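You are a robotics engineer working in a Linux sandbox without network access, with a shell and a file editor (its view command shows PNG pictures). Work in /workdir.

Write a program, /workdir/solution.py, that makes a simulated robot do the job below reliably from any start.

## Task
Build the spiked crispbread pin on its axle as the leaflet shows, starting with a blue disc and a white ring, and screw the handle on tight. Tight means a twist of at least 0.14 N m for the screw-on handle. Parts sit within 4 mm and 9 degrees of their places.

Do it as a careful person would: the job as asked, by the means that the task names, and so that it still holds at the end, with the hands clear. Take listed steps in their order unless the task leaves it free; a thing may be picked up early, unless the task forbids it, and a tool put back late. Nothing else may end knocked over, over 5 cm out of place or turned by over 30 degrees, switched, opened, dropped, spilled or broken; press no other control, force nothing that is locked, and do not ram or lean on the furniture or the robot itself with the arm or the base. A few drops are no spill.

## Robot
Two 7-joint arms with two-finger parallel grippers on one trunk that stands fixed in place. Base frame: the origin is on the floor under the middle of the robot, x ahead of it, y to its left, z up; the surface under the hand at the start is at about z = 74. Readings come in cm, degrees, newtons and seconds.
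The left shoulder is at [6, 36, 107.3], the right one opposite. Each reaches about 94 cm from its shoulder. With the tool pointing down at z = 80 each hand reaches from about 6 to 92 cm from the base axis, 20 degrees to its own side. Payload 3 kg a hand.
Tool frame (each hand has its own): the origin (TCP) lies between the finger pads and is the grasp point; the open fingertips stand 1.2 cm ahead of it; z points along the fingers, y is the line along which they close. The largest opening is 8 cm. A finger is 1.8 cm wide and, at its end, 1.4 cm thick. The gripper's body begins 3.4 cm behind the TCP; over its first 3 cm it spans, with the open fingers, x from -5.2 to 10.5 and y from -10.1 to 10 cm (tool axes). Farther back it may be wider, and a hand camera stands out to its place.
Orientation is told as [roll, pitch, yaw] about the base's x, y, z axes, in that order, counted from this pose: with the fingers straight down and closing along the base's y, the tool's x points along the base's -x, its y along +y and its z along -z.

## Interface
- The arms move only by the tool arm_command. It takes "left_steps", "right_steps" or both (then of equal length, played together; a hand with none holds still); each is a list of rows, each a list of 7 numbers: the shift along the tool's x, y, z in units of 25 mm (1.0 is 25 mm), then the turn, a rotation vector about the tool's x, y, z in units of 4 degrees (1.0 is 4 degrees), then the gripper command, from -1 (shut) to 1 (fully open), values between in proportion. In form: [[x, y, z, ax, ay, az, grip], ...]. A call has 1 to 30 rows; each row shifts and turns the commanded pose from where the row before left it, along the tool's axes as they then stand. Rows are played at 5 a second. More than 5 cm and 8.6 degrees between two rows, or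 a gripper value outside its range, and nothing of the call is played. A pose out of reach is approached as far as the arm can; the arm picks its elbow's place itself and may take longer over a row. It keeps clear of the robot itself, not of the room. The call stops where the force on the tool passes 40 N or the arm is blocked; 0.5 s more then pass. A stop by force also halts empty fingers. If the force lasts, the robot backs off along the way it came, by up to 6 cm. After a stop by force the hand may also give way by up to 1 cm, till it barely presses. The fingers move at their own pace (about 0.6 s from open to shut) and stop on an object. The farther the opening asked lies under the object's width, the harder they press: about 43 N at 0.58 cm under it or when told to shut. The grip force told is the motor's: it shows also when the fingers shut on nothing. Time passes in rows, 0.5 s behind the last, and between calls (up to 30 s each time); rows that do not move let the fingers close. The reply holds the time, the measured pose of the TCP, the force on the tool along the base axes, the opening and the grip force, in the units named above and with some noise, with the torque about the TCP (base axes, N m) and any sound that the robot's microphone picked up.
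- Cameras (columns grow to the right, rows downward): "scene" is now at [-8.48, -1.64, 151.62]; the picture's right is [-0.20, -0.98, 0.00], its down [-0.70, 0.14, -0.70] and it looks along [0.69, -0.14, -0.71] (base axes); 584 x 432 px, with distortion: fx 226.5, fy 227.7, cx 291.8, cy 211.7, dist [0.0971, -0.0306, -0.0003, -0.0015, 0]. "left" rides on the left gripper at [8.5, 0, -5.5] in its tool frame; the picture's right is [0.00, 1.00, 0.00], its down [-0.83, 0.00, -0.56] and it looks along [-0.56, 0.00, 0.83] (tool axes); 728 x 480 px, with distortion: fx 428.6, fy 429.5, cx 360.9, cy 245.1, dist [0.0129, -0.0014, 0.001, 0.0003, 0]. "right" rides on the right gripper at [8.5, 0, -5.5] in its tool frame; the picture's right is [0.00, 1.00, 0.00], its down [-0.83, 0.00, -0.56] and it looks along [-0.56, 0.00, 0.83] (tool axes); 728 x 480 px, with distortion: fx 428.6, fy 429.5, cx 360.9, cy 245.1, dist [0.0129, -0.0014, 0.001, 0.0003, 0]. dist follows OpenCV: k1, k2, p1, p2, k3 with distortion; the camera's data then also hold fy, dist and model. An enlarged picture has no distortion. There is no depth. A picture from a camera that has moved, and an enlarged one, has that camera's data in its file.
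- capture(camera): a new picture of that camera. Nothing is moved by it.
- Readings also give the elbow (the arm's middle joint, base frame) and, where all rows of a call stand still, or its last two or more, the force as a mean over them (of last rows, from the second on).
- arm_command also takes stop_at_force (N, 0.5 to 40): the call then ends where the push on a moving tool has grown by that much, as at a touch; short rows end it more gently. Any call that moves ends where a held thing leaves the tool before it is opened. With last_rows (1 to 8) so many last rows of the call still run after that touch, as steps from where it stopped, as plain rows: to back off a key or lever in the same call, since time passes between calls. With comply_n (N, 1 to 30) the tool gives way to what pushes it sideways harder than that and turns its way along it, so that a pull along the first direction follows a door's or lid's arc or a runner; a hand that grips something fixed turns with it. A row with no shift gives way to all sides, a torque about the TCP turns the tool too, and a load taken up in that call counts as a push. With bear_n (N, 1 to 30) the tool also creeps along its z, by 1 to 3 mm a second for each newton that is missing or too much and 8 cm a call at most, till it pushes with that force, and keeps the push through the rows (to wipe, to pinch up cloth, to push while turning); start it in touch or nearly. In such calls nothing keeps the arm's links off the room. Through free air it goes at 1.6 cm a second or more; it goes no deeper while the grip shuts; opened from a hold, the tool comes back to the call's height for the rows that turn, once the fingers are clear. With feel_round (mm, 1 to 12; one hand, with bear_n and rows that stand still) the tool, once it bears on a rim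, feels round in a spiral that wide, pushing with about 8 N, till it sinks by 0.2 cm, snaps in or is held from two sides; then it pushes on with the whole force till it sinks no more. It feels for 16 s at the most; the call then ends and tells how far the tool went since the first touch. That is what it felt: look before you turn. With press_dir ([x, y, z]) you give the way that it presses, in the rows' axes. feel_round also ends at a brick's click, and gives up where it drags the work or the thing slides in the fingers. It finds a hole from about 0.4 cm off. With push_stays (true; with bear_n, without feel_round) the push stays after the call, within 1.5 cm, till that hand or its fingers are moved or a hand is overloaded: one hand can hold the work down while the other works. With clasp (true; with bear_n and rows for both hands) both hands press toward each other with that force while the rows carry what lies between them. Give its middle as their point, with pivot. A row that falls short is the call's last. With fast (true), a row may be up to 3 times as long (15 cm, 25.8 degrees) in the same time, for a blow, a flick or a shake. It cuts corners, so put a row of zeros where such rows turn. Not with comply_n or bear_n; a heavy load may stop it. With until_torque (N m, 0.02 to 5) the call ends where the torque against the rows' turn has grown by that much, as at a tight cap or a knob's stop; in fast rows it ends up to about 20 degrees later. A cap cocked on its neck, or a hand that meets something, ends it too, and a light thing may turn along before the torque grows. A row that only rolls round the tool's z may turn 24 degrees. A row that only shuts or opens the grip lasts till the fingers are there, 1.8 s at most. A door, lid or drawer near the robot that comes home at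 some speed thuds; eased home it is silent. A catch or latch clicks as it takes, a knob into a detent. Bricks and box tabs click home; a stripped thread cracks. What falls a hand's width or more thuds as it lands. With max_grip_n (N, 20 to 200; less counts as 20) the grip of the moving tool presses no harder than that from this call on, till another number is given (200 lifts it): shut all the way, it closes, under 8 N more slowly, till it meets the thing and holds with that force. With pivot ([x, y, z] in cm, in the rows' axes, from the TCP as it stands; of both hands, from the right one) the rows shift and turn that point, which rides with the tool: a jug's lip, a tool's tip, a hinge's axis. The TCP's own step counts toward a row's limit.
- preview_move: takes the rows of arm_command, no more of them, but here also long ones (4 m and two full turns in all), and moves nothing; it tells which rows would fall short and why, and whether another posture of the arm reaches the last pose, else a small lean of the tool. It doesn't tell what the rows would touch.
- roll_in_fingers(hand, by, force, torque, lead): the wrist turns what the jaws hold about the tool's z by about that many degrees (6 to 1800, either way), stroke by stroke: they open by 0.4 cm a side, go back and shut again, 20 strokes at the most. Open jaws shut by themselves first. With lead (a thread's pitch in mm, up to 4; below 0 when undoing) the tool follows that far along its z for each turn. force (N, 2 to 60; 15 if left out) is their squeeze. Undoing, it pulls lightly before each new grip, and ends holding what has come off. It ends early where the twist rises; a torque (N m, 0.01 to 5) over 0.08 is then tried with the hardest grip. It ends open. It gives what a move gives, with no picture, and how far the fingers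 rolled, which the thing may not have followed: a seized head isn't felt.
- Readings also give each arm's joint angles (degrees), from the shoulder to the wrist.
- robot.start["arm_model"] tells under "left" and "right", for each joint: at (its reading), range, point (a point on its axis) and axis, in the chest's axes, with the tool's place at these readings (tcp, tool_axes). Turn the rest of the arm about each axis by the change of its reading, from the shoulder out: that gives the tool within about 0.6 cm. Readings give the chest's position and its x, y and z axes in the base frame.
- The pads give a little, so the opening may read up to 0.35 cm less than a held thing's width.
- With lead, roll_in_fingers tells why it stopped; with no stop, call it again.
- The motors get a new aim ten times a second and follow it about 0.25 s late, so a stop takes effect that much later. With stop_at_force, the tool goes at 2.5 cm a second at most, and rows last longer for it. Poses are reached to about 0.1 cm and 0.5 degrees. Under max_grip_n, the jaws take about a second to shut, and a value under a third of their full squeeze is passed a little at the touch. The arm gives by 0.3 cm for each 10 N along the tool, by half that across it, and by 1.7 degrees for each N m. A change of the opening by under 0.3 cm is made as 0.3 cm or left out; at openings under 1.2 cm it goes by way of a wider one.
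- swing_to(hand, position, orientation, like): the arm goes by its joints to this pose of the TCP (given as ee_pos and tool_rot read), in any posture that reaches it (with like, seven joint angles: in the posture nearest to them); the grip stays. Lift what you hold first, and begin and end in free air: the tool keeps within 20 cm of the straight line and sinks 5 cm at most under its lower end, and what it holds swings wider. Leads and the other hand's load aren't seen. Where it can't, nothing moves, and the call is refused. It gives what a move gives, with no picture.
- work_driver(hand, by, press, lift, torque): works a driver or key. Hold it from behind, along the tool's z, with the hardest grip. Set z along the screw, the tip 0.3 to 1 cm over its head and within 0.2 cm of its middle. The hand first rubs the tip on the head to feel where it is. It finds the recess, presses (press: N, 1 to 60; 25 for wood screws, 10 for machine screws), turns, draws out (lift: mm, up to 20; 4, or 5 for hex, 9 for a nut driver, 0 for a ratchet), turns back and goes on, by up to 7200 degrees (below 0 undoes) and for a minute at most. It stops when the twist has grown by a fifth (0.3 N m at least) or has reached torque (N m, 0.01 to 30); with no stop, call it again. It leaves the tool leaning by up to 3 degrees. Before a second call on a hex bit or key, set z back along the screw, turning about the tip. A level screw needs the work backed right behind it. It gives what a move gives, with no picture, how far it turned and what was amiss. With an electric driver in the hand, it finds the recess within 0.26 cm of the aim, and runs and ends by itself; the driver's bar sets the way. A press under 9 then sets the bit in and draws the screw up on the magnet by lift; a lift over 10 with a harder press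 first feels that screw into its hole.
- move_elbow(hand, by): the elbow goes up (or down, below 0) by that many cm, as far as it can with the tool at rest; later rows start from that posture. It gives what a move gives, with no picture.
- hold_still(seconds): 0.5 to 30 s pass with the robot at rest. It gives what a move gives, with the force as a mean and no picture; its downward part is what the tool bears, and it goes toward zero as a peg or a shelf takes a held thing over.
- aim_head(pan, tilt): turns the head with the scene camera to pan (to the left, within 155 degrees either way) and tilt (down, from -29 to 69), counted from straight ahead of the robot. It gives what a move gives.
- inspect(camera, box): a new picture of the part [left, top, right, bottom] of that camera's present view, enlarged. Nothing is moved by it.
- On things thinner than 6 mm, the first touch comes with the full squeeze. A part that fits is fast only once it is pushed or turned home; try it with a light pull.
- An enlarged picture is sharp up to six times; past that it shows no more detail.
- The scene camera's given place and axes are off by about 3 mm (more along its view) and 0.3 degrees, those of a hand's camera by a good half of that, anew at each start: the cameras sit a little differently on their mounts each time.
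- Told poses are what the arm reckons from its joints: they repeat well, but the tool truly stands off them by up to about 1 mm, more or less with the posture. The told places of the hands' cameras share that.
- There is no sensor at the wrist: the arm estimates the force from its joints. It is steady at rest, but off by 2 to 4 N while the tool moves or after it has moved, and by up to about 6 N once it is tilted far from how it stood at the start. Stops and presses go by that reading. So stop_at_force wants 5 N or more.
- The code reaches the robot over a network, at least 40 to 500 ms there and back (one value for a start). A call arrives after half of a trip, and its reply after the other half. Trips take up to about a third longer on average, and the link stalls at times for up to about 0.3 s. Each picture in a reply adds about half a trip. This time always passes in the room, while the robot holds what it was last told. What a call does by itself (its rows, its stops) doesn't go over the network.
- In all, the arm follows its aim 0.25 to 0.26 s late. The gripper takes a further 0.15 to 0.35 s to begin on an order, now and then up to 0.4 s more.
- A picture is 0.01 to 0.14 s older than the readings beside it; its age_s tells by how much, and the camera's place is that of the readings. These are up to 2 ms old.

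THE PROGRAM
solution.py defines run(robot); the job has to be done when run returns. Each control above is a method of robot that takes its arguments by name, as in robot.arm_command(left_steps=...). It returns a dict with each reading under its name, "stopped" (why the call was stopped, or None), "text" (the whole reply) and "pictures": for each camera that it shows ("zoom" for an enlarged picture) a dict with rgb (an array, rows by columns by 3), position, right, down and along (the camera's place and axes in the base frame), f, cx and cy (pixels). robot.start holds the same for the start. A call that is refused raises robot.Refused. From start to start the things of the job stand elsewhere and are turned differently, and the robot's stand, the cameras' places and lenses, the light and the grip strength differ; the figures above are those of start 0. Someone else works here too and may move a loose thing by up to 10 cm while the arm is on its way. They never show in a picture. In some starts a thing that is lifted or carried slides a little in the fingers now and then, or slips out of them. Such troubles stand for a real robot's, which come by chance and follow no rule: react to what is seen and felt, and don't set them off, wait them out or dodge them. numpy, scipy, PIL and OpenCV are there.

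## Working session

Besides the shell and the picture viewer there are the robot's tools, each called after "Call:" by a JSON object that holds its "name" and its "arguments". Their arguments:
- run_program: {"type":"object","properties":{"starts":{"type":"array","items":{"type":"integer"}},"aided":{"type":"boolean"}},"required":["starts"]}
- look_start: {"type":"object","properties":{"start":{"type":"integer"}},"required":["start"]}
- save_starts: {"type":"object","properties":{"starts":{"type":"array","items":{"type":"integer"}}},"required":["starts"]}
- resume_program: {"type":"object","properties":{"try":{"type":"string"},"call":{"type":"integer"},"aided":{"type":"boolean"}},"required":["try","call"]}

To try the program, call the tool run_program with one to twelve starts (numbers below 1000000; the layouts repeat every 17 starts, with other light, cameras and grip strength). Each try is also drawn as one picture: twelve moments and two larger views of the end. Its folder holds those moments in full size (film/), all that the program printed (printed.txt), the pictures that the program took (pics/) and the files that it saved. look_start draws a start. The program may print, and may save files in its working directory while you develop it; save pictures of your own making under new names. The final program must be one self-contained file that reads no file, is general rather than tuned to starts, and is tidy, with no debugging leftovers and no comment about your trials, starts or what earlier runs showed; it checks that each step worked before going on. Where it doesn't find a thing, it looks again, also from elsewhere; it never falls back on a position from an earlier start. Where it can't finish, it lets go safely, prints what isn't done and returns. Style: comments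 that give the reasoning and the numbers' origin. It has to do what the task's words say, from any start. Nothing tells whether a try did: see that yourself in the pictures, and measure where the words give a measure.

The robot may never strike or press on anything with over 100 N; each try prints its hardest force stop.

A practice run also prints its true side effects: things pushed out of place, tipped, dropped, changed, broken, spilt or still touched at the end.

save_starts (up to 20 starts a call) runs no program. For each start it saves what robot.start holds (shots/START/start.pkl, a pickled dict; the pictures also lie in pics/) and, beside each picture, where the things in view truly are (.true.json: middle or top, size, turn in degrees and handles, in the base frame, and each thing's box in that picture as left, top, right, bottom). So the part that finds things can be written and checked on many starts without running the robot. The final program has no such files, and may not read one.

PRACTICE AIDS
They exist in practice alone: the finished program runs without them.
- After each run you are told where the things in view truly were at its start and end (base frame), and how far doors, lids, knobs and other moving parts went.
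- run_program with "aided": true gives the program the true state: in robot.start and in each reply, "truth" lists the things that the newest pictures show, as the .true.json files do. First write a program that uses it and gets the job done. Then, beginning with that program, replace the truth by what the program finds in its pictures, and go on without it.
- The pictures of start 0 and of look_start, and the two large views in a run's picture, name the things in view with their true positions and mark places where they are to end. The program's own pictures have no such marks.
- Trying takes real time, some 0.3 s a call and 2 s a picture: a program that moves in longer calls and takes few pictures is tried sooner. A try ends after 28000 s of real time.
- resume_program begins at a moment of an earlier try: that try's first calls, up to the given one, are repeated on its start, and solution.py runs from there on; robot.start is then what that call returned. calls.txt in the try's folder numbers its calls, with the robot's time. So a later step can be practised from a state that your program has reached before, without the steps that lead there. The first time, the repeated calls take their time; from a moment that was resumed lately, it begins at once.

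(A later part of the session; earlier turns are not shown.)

```bash
cd /workdir && sed -n 1,330p dev/p3.py
```

```text
# ---------------------------------------------------------------- moving a hand


class Trouble(Exception):
    """A step didn't work; it may be tried again."""


class GiveUp(Exception):
    """The job can't go on."""


# Places to look from: x, y to the hand's own side, tilt. From 34 cm over the table the first
# two, with both hands, show all of the work area; the others show it from other sides.
LOOKOUTS = [(44, 25, 28), (60, 21, 0), (50, 45, 15), (68, 35, 0), (50, 0, 15), (66, 5, 0)]
LOOKOUT_HEIGHT = TABLE + 34
PARKING = (42, 45)

TOUCH = 7       # N: the force estimate is off by up to 4 N while the tool moves
GRIP = 35       # N: firm on the rigid parts
SCREW_GRIP = 20     # N: the handle's flats then prise the jaws open at about 0.5 N m, which spares the thread
TIGHT = 0.25    # N m: the 0.14 asked for, plus three times the error of a measured twist


class Hand:
    """One arm with its gripper and camera, and its latest readings."""

    def __init__(self, robot, name):
        self.robot, self.name = robot, name
        self.arm = Arm(name, robot.start)
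        self.read(robot.start)
        self.told_mount = self.arm.tool.inverse() @ camera_pose(robot.start["pictures"][name])
        self.mount = self.told_mount
        self.calibrated = False
        self.grip = 1.0
        self.parked = False
        self.entry = self.pose      # where its way down began
        self.load = None            # the part in its fingers, with the pose that it lay in
        self.held = None            # that part's pose in the tool frame
        self.axle = None            # the stand as this arm sees it, if it reaches over it

    def read(self, reply):
        angles = Rotation.from_euler("xyz", reply[f"{self.name}_tool_rot"], degrees=True)
        self.pose = Pose(np.array(reply[f"{self.name}_ee_pos"]), angles.as_matrix() @ FINGERS_DOWN)
        self.q = np.array(reply[f"{self.name}_joint angles"])
        self.width = reply[f"{self.name}_gripper_width"]
        return reply

    def look(self):
        picture = self.robot.capture(camera=self.name)["pictures"][self.name]
        if not self.calibrated and self.width > 7.5:
            mount, quality = true_mount(View(picture, self.told_mount, self.told_mount, self.width))
            if quality > 0.9:
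                self.mount, self.calibrated = mount, True
        return View(picture, self.told_mount, self.mount, self.width)

    def play(self, rows, **options):
        """Plays the rows, 30 to a call; returns why they were stopped, or None."""
        for first in range(0, len(rows), 30):
            steps = [[float(value) for value in row] for row in rows[first:first + 30]]
            stopped = self.read(self.robot.arm_command(**{f"{self.name}_steps": steps}, **options))["stopped"]
            if stopped:
                return stopped
        return None

    def rows(self, poses, step):
        rows, last = [], self.pose
        for pose in poses:
            twist = last.turn_to(pose)
            count = int(max(length(pose.p - last.p) / step, length(twist) / 7)) + 1
            for i in range(count):
                shift = (pose.p - last.p) @ last.toward(pose, i / count).R
                rows.append([*shift / count / 2.5, *twist / count / 4, self.grip])
            last = pose
        return rows

    def move(self, *poses, step=2.0):
        """Through free air. At 2 cm a row even a blow on the stand stays near 50 N."""
        stopped = self.play(self.rows(poses, step))
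        if stopped or length(self.pose.p - poses[-1].p) > 1:
            raise Trouble(f"the {self.name} hand didn't get through: {stopped or 'out of reach'}")

    def place(self, pose):
        """Like move, but also takes out what the joints' friction leaves over."""
        for _ in range(3):
            self.move(pose, step=1.0)
            if length(self.pose.p - pose.p) < 0.07 and length(self.pose.turn_to(pose)) < 0.6:
                return

    def feel(self, pose, step=0.5):
        """Goes toward the pose and ends at a touch; returns whether there was one."""
        return bool(self.play(self.rows([pose], step), stop_at_force=TOUCH))

    def torque(self):
        """About the vertical, against a clockwise turn. One reading scatters by 0.05 N m."""
        replies = [self.read(self.robot.hold_still(seconds=0.5)) for _ in range(5)]
        return np.mean([reply[f"{self.name}_wrist_torque"][2] for reply in replies])

    def roll(self, degrees, **options):
        """Turns clockwise at up to 30 degrees a second, so that a stop comes only 8 degrees late."""
        count = int(np.ceil(degrees / 6))
        return self.play([[0, 0, 0, 0, 0, degrees / count / 4, self.grip]] * count, **options)

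    def holds(self, kind):
        """Whether the jaws stand at the part's width; the pads give by up to 0.35 cm."""
        least, most = (HANDLE_FLATS, 3.0) if kind == "handle" else (2 * RADIUS[kind] - 0.2, 2 * RADIUS[kind])
        return least - 0.4 < self.width < most + 0.1

    def open(self, width):
        self.load = None
        self.grip = min(width / 4 - 1, 1.0)
        self.play([[0] * 6 + [self.grip]])

    def shut(self, force):
        self.grip = -1.0
        self.play([[0] * 6 + [self.grip]], max_grip_n=force)

    def swing(self, q):
        """Goes to the posture by its joints; returns False where the robot finds no way."""
        p, R = (value[0] for value in self.arm.forward(q[None])[:2])
        if abs(q - self.q).max() > 1:
            angles = Rotation.from_matrix(R @ FINGERS_DOWN).as_euler("xyz", degrees=True)
            try:
                stopped = self.read(self.robot.swing_to(hand=self.name, position=p.tolist(),
                                                        orientation=angles.tolist(), like=q.tolist()))["stopped"]
            except self.robot.Refused:
                return False
            if stopped or length(self.pose.p - p) > 2:
                self.entry = self.pose
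                raise Trouble(f"the {self.name} arm's swing failed: {stopped or 'it fell short'}")
        self.entry = Pose(p, R)
        return True

    def swing_round(self, q, direct=True):
        """Like swing, by way of a high place in front where the direct way is tight or refused."""
        if direct and self.swing(q):
            return
        for x, y in ((48, 25), (58, 40)):
            if self.swing(self.posture(x, self.arm.side * y, LOOKOUT_HEIGHT + 4)) and self.swing(q):
                return
        raise Trouble(f"the {self.name} arm finds no way")

    def posture(self, x, y, z, yaw=0.0, tilt=0.0):
        """The plain posture for this place of the TCP, or None where it is out of reach."""
        q, allowed = self.arm.posture(np.array([[x, y, z]], float), tool_axes(yaw, tilt)[None], np.zeros(1))
        return q[0] if allowed[0] else None

    def rise(self):
        """Straight up from the table, then on to where the way down began."""
        if self.pose.p[2] < self.entry.p[2] - 1:
            lift = min(HOVER, self.entry.p[2] - self.pose.p[2])
            self.move(self.pose + lift * Z, Pose(self.entry.p, self.pose.R), step=2.5)

# ---------------------------------------------------------------- the work

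TRIES = 8


class Job:
    def __init__(self, robot):
        self.hands = [Hand(robot, name) for name in ("left", "right")]
        self.room = Room()
        self.stacked = 0
        self.handle_on = False
        self.twist = self.handle_yaw = 0.0

    # ---- getting about

    def builders(self):
        return [hand for hand in self.hands if hand.axle]

    def park(self, hand):
        if not hand.parked:
            hand.rise()
            hand.swing_round(hand.posture(PARKING[0], hand.arm.side * PARKING[1], LOOKOUT_HEIGHT))
            hand.parked = True

    def swing(self, hand, q):
        """Swings one arm, with the other parked."""
        for other in self.hands:
            if other is not hand:
                self.park(other)
        hand.rise()
        hand.parked = False
        hand.swing_round(q, direct=self.room.swing_room(hand.arm, hand.q, q, hand.width) > 2)

    def go_down(self, way):
        """To HOVER over the goal, or straight down to it where the way is taken with a part in hand."""
        self.swing(way.hand, way.entry)
        way.hand.move(way.goal + HOVER * Z)

    # ---- looking round

    def survey(self):
        """Finds the stand, the leaflet and the loose parts."""
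        views = []
        for number, (x, y, tilt) in enumerate(LOOKOUTS):
            for hand in sorted(self.hands, key=lambda hand: hand.arm.side * hand.pose.p[1]):
                hand.parked = False
                hand.swing_round(hand.posture(x, hand.arm.side * y, LOOKOUT_HEIGHT, tilt=tilt))
                views.append(hand.look())
                if y < 20:      # there the two hands would meet
                    self.park(hand)
            if number == 0:
                continue
            stand, quality = max(filter(None, map(find_stand, views)), key=lambda found: found[1], default=(None, 0))
            if quality > 0.7 and all(hand.calibrated for hand in self.hands):
                leaflet, quality = find_leaflet(views, stand)
                if quality > 0.5:
                    break
        else:
            raise GiveUp("the stand and the leaflet were not found")
        self.room.stand, self.room.leaflet = stand, leaflet
        for view in views:
            self.room.note(view)

    def over_axle(self, hand, yaw=0.0):
        return hand.posture(*self.room.stand.p[:2], TRAVEL, yaw)

    def measure_axle(self):
        """Each arm that reaches well over the axle sees it for itself: its own error of 1 mm then cancels."""
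        for hand in self.hands:
            q = self.over_axle(hand)
            if q is None or q[3] < 45:
                continue
            for yaw in (0, -45 * hand.arm.side):
                self.swing(hand, self.over_axle(hand, yaw))
                view = hand.look()
                self.room.note(view)
                pose, quality = fit([view], STAND, self.room.stand, [0.5, 0.5, 0.05, 0, 0, 2], 0.5)
                if quality > 0.7:
                    hand.axle = pose
                    break
        if not self.builders():
            raise GiveUp("no hand reaches over the axle")
        self.room.stand = self.builders()[0].axle

    def loose(self, kind):
        """The loose parts of this kind; looks from more and more places while some are missing."""
        def known():
            return [part for part in self.room.parts if part.kind == kind]

        needed = (ORDER[self.stacked:] + ["handle"]).count(kind)
        hands = sorted(self.hands, key=lambda hand: hand.parked)
        for places in (LOOKOUTS[:2], LOOKOUTS[2:]):
            for hand, (x, y, tilt) in itertools.product(hands, places):
                if len(known()) < needed:
                    hand.open(8)
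                    self.swing(hand, hand.posture(x, hand.arm.side * y, LOOKOUT_HEIGHT, tilt=tilt))
                    self.room.note(hand.look())
        if needed and not known():
            raise GiveUp(f"no loose {kind} is to be seen on the table")
        return known()

    def look_for(self, hand, part):
        """From close above: the part has to lie within 1.5 cm of where the way was planned to."""
        planned = part.pose.p
        if part not in self.room.note(hand.look()) or length(part.pose.p - planned) > 1.5:
            if part in self.room.parts and length(part.pose.p - planned) <= 1.5:
                self.room.parts.remove(part)
            raise Trouble(f"the {part.kind} is no longer where it was seen")

    # ---- taking and putting down

    def pick(self, part, way, only_to_move=False):
        """Grips the part and lifts it."""
        hand, kind = way.hand, part.kind

        def grasp():
            options = [Pose(p, R) for p, R, _ in zip(*grasps(kind, part.pose, only_to_move))]
            misses = [length(pose.p - way.goal.p) + length(pose.turn_to(way.goal)) / 10 for pose in options]
            if min(misses) > 2.5:
                raise Trouble(f"the {kind} lies differently than planned")
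            return options[np.argmin(misses)]

        hand.grip = opening(kind) / 4 - 1
        self.go_down(way)
        self.look_for(hand, part)
        goal = grasp()
        if kind == "handle":
            if hand.feel(goal):
                raise Trouble("the fingers met something beside the handle")
            height = 0.0
        else:
            # The parts are flat: the fingertips find the table and stay 1 mm over it.
            hand.move(goal + 2 * Z)
            if not hand.feel(goal + -0.7 * Z, step=0.3) or hand.pose.p[2] > goal.p[2] + 0.35:
                raise Trouble(f"the fingers didn't come down beside the {kind}")
            height = hand.pose.p[2] - TABLE - FINGER_TIP
            hand.place(goal + height * Z)

        # Someone may have moved the part meanwhile, so it is measured once more between the fingers.
        view = hand.look()
        pose, quality = fit([view], SHAPES[kind], part.pose + height * Z, [0.3, 0.3, 0.04, 0, 0, 3 * has_spin(kind)])
        if quality < 0.4:       # in the hand's shadow a white ring shows only two thirds of its edges
            raise Trouble(f"the {kind} isn't between the fingers")
        part.pose = pose + -height * Z
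        goal = grasp() + height * Z
        if length(hand.pose.p - goal.p) > 0.07:
            hand.place(goal)
        hand.shut(GRIP)
        if not hand.holds(kind):
            hand.open(opening(kind))
            raise Trouble(f"the fingers didn't shut on the {kind}")
        hand.load, hand.held = part, hand.pose.inverse() @ pose
        hand.held.p[1] = 0      # the jaws centre it
        self.room.parts.remove(part)
        hand.rise()

    def check_load(self, hand, play_along=0.3):
        """Measures where the part now sits in the fingers; it may have slid on the way."""
        kind, held = hand.load.kind, hand.held
        if not hand.holds(kind):
            raise Trouble(f"the {kind} slipped out of the fingers")
        view = hand.look().in_tool_frame()
        play = [0.3, 0.1, play_along, 2, 4, 4 * has_spin(kind)]
        best, quality = fit([view], SHAPES[kind], held, play)
        if quality < 0.8:
            for x, z, tilt in zip(*grid([-0.5, 0, 0.5], [0, 1.5 * play_along], [-12, 0, 12])):
                guess = Pose(held.p + [x, 0, z], turn(Y, tilt) @ held.R)
                other, other_quality = fit([view], SHAPES[kind], guess, np.multiply(play, 2), 0.5)
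                if other_quality > quality + 0.05:
                    best, quality = other, other_quality
        if quality > GOOD_FIT:
            hand.held = best

    def put_down(self, hand, places):
        """Sets the held part down in the best of these poses."""
        kind = hand.load.kind
        tools = [place @ hand.held.inverse() for place in places]
```

```bash
cd /workdir && sed -n 331,640p dev/p3.py; cat dev/dbg.py
```

```text
        way = find_way(self.room, [hand], np.array([tool.p for tool in tools]), np.array([tool.R for tool in tools]),
                       np.arange(len(tools)) / len(tools), opening(kind)) if tools else None
        if not way:
            raise Trouble(f"there is no room to put the {kind} down")
        place = way.goal @ hand.held
        self.go_down(way)
        self.check_load(hand)
        tool = place @ hand.held.inverse()
        hand.move(tool + 2 * Z)
        if not hand.feel(tool + -1.0 * Z, step=0.3):
            raise Trouble(f"the {kind} didn't meet the table")
        hand.open(opening(kind) + 0.6)
        hand.move(hand.pose + HOVER * Z)
        self.room.parts.append(Part(kind, place, np.inf))
        self.room.note(hand.look())

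    def drag(self, part, way):
        """Pulls the part over the table under one fingertip: rubber holds it better than the table does."""
        hand, planned = way.hand, part.pose.p
        hand.grip = 1.0
        self.go_down(way)
        self.look_for(hand, part)
        goal = way.goal + (part.pose.p - planned) * [1, 1, 0]
        hand.move(goal + 1.5 * Z)
        if not hand.feel(goal + -0.5 * Z, step=0.3):
            raise Trouble(f"the fingertip didn't meet the {part.kind}")
        start = hand.pose
        hand.play(hand.rows([start + way.shift], 0.7), bear_n=8, press_dir=(-Z @ start.R).tolist())
        part.pose = part.pose + (hand.pose.p - start.p) * [1, 1, 0]
        hand.move(hand.pose + HOVER * Z)
        self.room.note(hand.look())
        hand.move(goal + HOVER * Z)

    # ---- bringing parts into the open

    def with_full_stack(self):
        room = copy.copy(self.room)
        room.stack_top = TABLE + COLLAR_TOP + sum(THICK[kind] for kind in ORDER)
        return room

    def way_to(self, part, room=None):
        return find_way(room or self.room, self.builders(), *grasps(part.kind, part.pose), opening(part.kind), part)

    def easy_places(self, part):
        """Free poses on the table from which a builder can take the part well, best first."""
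        poses = [Pose(np.append(spot[:2], part.pose.p[2]), turn(Z, yaw) @ part.pose.R)
                 for spot in free_spots(self.room, part) for yaw in range(0, 360, 45)]
        ease = ease_of_grasp(self.with_full_stack(), self.builders(), part.kind, poses, part)
        return [pose for pose, value in zip(poses, ease) if value > min(2.4, ease.max() - 0.1)]

    def way_to_shift(self, part):
        """A way to carry the part elsewhere or, where that is tight, to drag it."""
        way = find_way(self.room, self.hands, *grasps(part.kind, part.pose, True), opening(part.kind), part)
        if way and way.room > 1.5:
            return way
        drag = find_drag(self.room, self.with_full_stack(), self.hands, part)
        return max(filter(None, (way, drag)), key=lambda option: option.merit, default=None)

    def shift(self, part, way):
        if way.shift is not None:
            self.drag(part, way)
        else:
            self.pick(part, way, only_to_move=True)
            self.put_down(way.hand, self.easy_places(part))

    def open_up(self):
        """Parts behind the axle or at the end of the reach are moved now, while the axle is slim."""
        def awkward(part):
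            way = self.way_to(part, self.with_full_stack())
            return not way or way.room < 1.2

        failures = 0
        for _ in ORDER:
            parts = [part for kind in RADIUS for part in self.loose(kind)]
            best = None
            for part in filter(awkward, sorted(parts, key=lambda part: part.pose.p[0])):
                way = self.way_to_shift(part)
                if way and (not best or way.merit > best[1].merit):
                    best = part, way
                if best and best[1].merit > 0.5:
                    break
            if not best or failures > 2:
                return
            try:
                self.shift(*best)
            except Trouble as trouble:
                print(f"Trying again: {trouble}.")
                failures += 1
                self.recover()

    def fetch(self, kind):
        """Takes a part of this kind with a hand that reaches the axle; returns that hand."""
        for _ in range(TRIES):
            options = [(part, self.way_to(part)) for part in self.loose(kind)]
            options = [option for option in options if option[1]]
            if options:
                part, way = max(options, key=lambda option: option[1].merit - 0.3 * option[1].hand.parked)
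                self.pick(part, way)
                return way.hand
            options = [(part, self.way_to_shift(part)) for part in self.loose(kind)]
            options = [option for option in options if option[1]]
            if not options:
                break
            self.shift(*max(options, key=lambda option: option[1].merit))
        raise GiveUp(f"no {kind} can be reached")

    # ---- stacking

    def on_axle(self, hand, height, symmetry, yaw=0):
        """The tool pose nearest to this yaw that holds the part level on the axle's line."""
        tools = [hand.axle @ level(0, 0, height, spin) @ hand.held.inverse() for spin in range(0, 360, symmetry)]
        return min(tools, key=lambda tool: abs(wrap(tool_yaw(tool) - yaw, 360)))

    def add(self, kind):
        self.open_up()
        hand = self.fetch(kind)
        symmetry = 90 if kind in RINGS else 5
        yaw = tool_yaw(self.on_axle(hand, 0, symmetry))
        seat = self.room.stack_top - TABLE + THICK[kind] / 2
        slipped = False
        try:
            self.swing(hand, self.over_axle(hand, yaw))
            self.thread(hand, kind, seat, lambda height: self.on_axle(hand, height, symmetry, yaw))
        except Trouble:
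            if hand.holds(kind):
                raise
            slipped = True      # it may have fallen right onto the axle
        hand.open(opening(kind))
        hand.rise()
        if not self.sees_on_stack(hand, kind, seat):
            if slipped:
                raise Trouble(f"the {kind} slipped out of the fingers")
            raise GiveUp(f"the {kind} isn't seen in its place on the axle")
        self.stacked += 1
        self.room.stack_top += THICK[kind]

    def thread(self, hand, kind, seat, tool_for):
        """Lowers the held part over the stud and onto the square shaft."""
        # The palm, 3.4 cm behind the TCP, must stay over the stud; from there the part slides home.
        lowest = max(STUD_TOP - 3.3, seat - 0.1)
        for _ in range(3):
            hand.move(tool_for(STUD_TOP + 2))
            self.check_load(hand)
            hand.place(tool_for(STUD_TOP + 1.2))
            hand.feel(tool_for(lowest))
            if hand.holds(kind) and (hand.pose @ hand.held).p[2] - TABLE < lowest + 0.5:
                return
            hand.move(hand.pose + 3 * Z, step=1.0)
        raise Trouble(f"the {kind} doesn't go onto the axle")

    def sees_on_stack(self, hand, kind, height):
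        """Whether the part is seen on the axle at this height, from here or from other sides."""
        expected = hand.axle @ level(0, 0, height)
        cover = [] if kind == "handle" else [hand.axle(puck(0.6, height + 1, STUD_TOP))]
        for yaw in (None, -60 * hand.arm.side, 0, -150 * hand.arm.side):
            if yaw is not None:
                self.swing(hand, self.over_axle(hand, yaw))
            view = hand.look()
            self.room.note(view.without([hand.axle(puck(3.2, height - 4, height + 4))]))
            guess = expected @ level(0, 0, 0, self.handle_yaw) if kind == "handle" else expected
            pose, quality = fit([view.without(cover)], SHAPES[kind], guess, [0.1, 0.1, 0.3, 1, 1, 4 * has_spin(kind)])
            if quality > GOOD_FIT and has_colour(view, kind, pose) and abs(pose.p[2] - expected.p[2]) < 0.4:
                return True
        return False

    # ---- the handle

    def stand_handle_up(self):
        hand = self.fetch("handle")
        places = [level(*spot[:2], TABLE + HANDLE_LENGTH / 2, yaw)
                  for spot in free_spots(self.room, None) for yaw in range(0, 360, 30)]
        ease = ease_of_grasp(self.room, self.builders(), "handle", places, None)
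        self.put_down(hand, [place for place, value in zip(places, ease) if value > 2])

    def stroke_start(self, hand):
        """The yaw from which a clockwise half turn lies in the middle of the last joint's range."""
        heading = azimuth(hand.axle.p - hand.arm.shoulder)
        return heading + hand.arm.side * hand.arm.limits[6].mean() + 90

    def set_on_stud(self, hand):
        """Lowers the upright handle until the stud is in its hole."""
        def tool_for(gap):
            return self.on_axle(hand, on_tip + gap, 1, self.stroke_start(hand))

        # Seen along its length, the handle's height in the fingers is hard to tell from a
        # shift sideways. So the ferrule's flat, midway between hole and rim, first feels the stud.
        on_tip = STUD_TOP + HANDLE_LENGTH / 2
        aside = 1.1 * tool_for(0).R[:, 1]
        hand.move(tool_for(2.5) + aside)
        if not hand.feel(tool_for(-1) + aside, step=0.2) or not hand.holds("handle"):
            raise Trouble("the handle didn't meet the stud")
        hand.held.p[2] = hand.pose.p[2] - hand.axle.p[2] - on_tip
        hand.move(hand.pose + 1 * Z, step=1.0)
        self.check_load(hand, play_along=0.02)
        # The hole's chamfer takes up 2 mm; after a miss, try that much to each side.
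        for miss in [0 * X, *circle(0.25, 0, 6)[:-1]]:
            hand.place(tool_for(0.4) + miss)
            hand.feel(tool_for(-1.2) + miss, step=0.15)
            if not hand.holds("handle"):
                raise Trouble("the handle slipped out of the fingers")
            if (hand.pose @ hand.held).p[2] - hand.axle.p[2] < on_tip - HANDLE_SINKS / 2:
                return
            hand.move(hand.pose + 0.8 * Z, step=1.0)
        raise Trouble("the handle's hole doesn't find the stud")

    def mount_handle(self):
        if not is_standing(self.loose("handle")[0].pose):
            self.stand_handle_up()
        hand = self.fetch("handle")
        if abs(hand.held.R[2, 2]) < 0.9:
            raise Trouble("the handle didn't stay upright")
        self.swing(hand, self.over_axle(hand, self.stroke_start(hand)))
        self.set_on_stud(hand)
        self.handle_on = True
        return hand

    def screw_handle(self, hand):
        """Half turns by the flats. The jaws open wide in between, as the handle is broader than thick."""
        first = self.stroke_start(hand)
        grip_at = hand.axle(Z * (STUD_TOP - HANDLE_SINKS + HANDLE_LENGTH / 2 + HANDLE_DEPTH))
        hand.open(opening("handle"))
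        idle = hand.torque()
        for _ in range(2 * HANDLE_TURNS + 8):
            hand.place(Pose(grip_at, tool_axes(first)))
            hand.shut(SCREW_GRIP)
            if not hand.holds("handle"):
                raise GiveUp("the handle has left the stud")
            if self.half_turn(hand, first - 180, idle):
                return
            hand.open(opening("handle"))
            hand.move(*(Pose(grip_at, tool_axes(yaw)) for yaw in (first - 90, first)))
        raise GiveUp("the handle turns and turns without getting tight")

    def half_turn(self, hand, last, idle):
        """Turns on to this yaw, pushing lightly so that the thread takes. Ends open if the handle got tight."""
        for _ in range(10):
            to_go = wrap(tool_yaw(hand.pose) - last - 90, 360) + 90
            if to_go < 1 or not hand.roll(min(to_go, 180), bear_n=5, until_torque=TIGHT):
                break
            # The stop takes the strain off, and noise alone can cause one: strain it again and measure.
            hand.roll(2)
            strained = hand.torque()
            if strained - idle > TIGHT:
                hand.open(opening("handle"))
                self.twist, self.handle_yaw = strained - hand.torque(), tool_yaw(hand.pose)
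                if self.twist > TIGHT:
                    return True
                hand.shut(SCREW_GRIP)
        return False

    # ---- the whole

    def recover(self):
        """After a step that failed: hands up and empty, and a new look at the table."""
        for hand in self.hands:
            if hand.parked:
                continue
            hand.rise()
            if hand.load and hand.holds(hand.load.kind):
                self.put_down(hand, self.easy_places(hand.load))
                hand.rise()
            hand.open(8)
            if self.room.stand:
                self.room.note(hand.look())

    def persist(self, step, *arguments):
        for attempt in range(TRIES):
            try:
                if attempt:
                    self.recover()
                return step(*arguments)
            except Trouble as trouble:
                print(f"Trying again: {trouble}.")
        raise GiveUp("a step failed again and again")

    def work(self):
        self.persist(self.survey)
        self.persist(self.measure_axle)
        for kind in ORDER:
            self.persist(self.add, kind)
        hand = self.persist(self.mount_handle)
        self.screw_handle(hand)
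        hand.rise()
        if not self.sees_on_stack(hand, "handle", HANDLE_SEAT + HANDLE_LENGTH / 2):
            raise GiveUp("the handle is tight, but isn't seen right down on its seat")

    def withdraw(self):
        """Ends with both hands empty and clear of the work."""
        for hand in self.hands:
            if self.handle_on and not hand.parked:
                hand.open(opening("handle"))
        if any(hand.load for hand in self.hands):
            self.recover()
        for hand in self.hands:
            self.park(hand)


def run(robot):
    job = Job(robot)
    try:
        job.work()
        print(f"Done: {job.stacked} parts are on the axle and the handle took a twist of {job.twist:.2f} N m.")
    except (Trouble, GiveUp) as reason:
        missing = ORDER[job.stacked:] + ["handle"] * (not job.handle_on)
        print(f"Not done: {reason}. Still to go on the axle: {', '.join(missing) or 'nothing'}. "
              f"The handle is {'' if job.twist > TIGHT else 'not '}screwed tight.")
    try:
        job.persist(job.withdraw)
    except GiveUp:
        print("Not done: the hands could not be emptied and drawn back.")


# ======== development hooks (never in the final file) ========
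import pickle as _pk, traceback as _tb, time as _tm
_LOG=open('dbg.txt','w'); _N=[0]; _TRUTH=[None]; _VIEWS=[]
np.set_printoptions(precision=2,suppress=True,linewidth=200)
def _p(*a): print(*a,file=_LOG,flush=True)
def _ps(P):
    return f'{P.p} {Rotation.from_matrix(P.R).as_euler("xyz",degrees=True).round(1)}' if isinstance(P,Pose) else str(P)
class _Spy:
    def __init__(s,r): s._r=r; s.start=r.start; s.Refused=r.Refused
    def __getattr__(s,n):
        f=getattr(s._r,n)
        def g(**k):
            _N[0]+=1; r=f(**k)
            if r.get('truth'): _TRUTH[0]=r['truth']
            h=k.get('hand') or k.get('camera') or ('left' if 'left_steps' in k else 'right')
            if n=='hold_still': pass
            elif h+'_ee_pos' in r:
                o={a:(np.round(b,2).tolist() if a!='hand' else b) for a,b in k.items() if not a.endswith('steps') and a not in('hand','orientation','position')}
                known=('stopped','text','time_s','chest position','chest axes','head pan, tilt','truth','pictures')
                ex={a:b for a,b in r.items() if a not in known and not a.startswith(('left_','right_')) and 'joints allow' not in a and not a.startswith('stopped')}
                _p(f'  #{_N[0]} t{r["time_s"]} {n[:5]} {h[0]} n{len(k.get(h+"_steps",[]))}',r[h+'_ee_pos'],r[h+'_tool_rot'],'F',r[h+'_force'],'T',r[h+'_wrist_torque'][2],'w',r[h+'_gripper_width'],r[h+'_finger_force'],'q',np.round(r[h+'_joint angles']).astype(int).tolist(),o or '',(r['stopped'] or '')[:90],ex or '')
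            else: _p(f'  #{_N[0]} {n} {h}')
            return r
        return g
def _wrap(cls,name,show=None):
    f=getattr(cls,name)
    def g(s,*a,**k):
        d=[f'{x.kind}@{x.pose.p}' if isinstance(x,Part) else f'way({x.hand.name} {_ps(Pose(x.goal.p,x.goal.R@FINGERS_DOWN))} room {x.room:.1f} shift {x.shift})' if isinstance(x,Way) else x if isinstance(x,str) else '' for x in a]
        _p(f'> {name}',*d)
        try: r=f(s,*a,**k)
        except Exception as e: _p(f'< {name} !! {e!r}'); raise
        if show: _p(f'< {name}',show(s,a,r))
        return r
    setattr(cls,name,g)
_wrap(Job,'survey',lambda s,a,r:f'stand {_ps(s.room.stand)} leaflet {_ps(s.room.leaflet)} parts {len(s.room.parts)} mounts {[h.mount.p for h in s.hands]}')
_wrap(Job,'measure_axle',lambda s,a,r:f'{[_ps(h.axle) for h in s.hands]} parts {len(s.room.parts)}')
def _held(h):
    r=h.held; out=_ps(Pose(r.p,FINGERS_DOWN@r.R))
    T=[t for t in (_TRUTH[0] or []) if length(np.array(t['centre'])-(h.pose@r).p)<2]
    return out+''.join(f" TRUE {h.pose.inverse()(np.array(t['centre']))} tilt {t['tilt']}" for t in T)
_wrap(Job,'pick',lambda s,a,r:_held(a[1].hand)); _wrap(Job,'check_load',lambda s,a,r:_held(a[0]))
for _n in('add','drag','put_down','recover','mount_handle','set_on_stud','screw_handle','stand_handle_up','withdraw'): _wrap(Job,_n)
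_wrap(Hand,'torque',lambda s,a,r:round(r,3))
_fit0=fit
def fit(views,shape,guess,play,reach=0.3):
    r=_fit0(views,shape,guess,play,reach)
    import sys
    c=sys._getframe(1).f_code.co_name
    if c in('pick','check_load','sees_on_stack','measure_axle','find_stud','handle_on_axle'): _p(f'    fit[{c}] {_ps(r[0])} moved {r[0].p-guess.p} q {r[1]:.2f}')
    return r
_run0=run
def run(robot):
    t=_tm.time(); c=_tm.process_time()
    try: _run0(_Spy(robot))
    except Exception: _p(_tb.format_exc()); print(_tb.format_exc()[-700:])
    print(f'calls {_N[0]} wall {_tm.time()-t:.0f}s cpu {_tm.process_time()-c:.0f}s')
```

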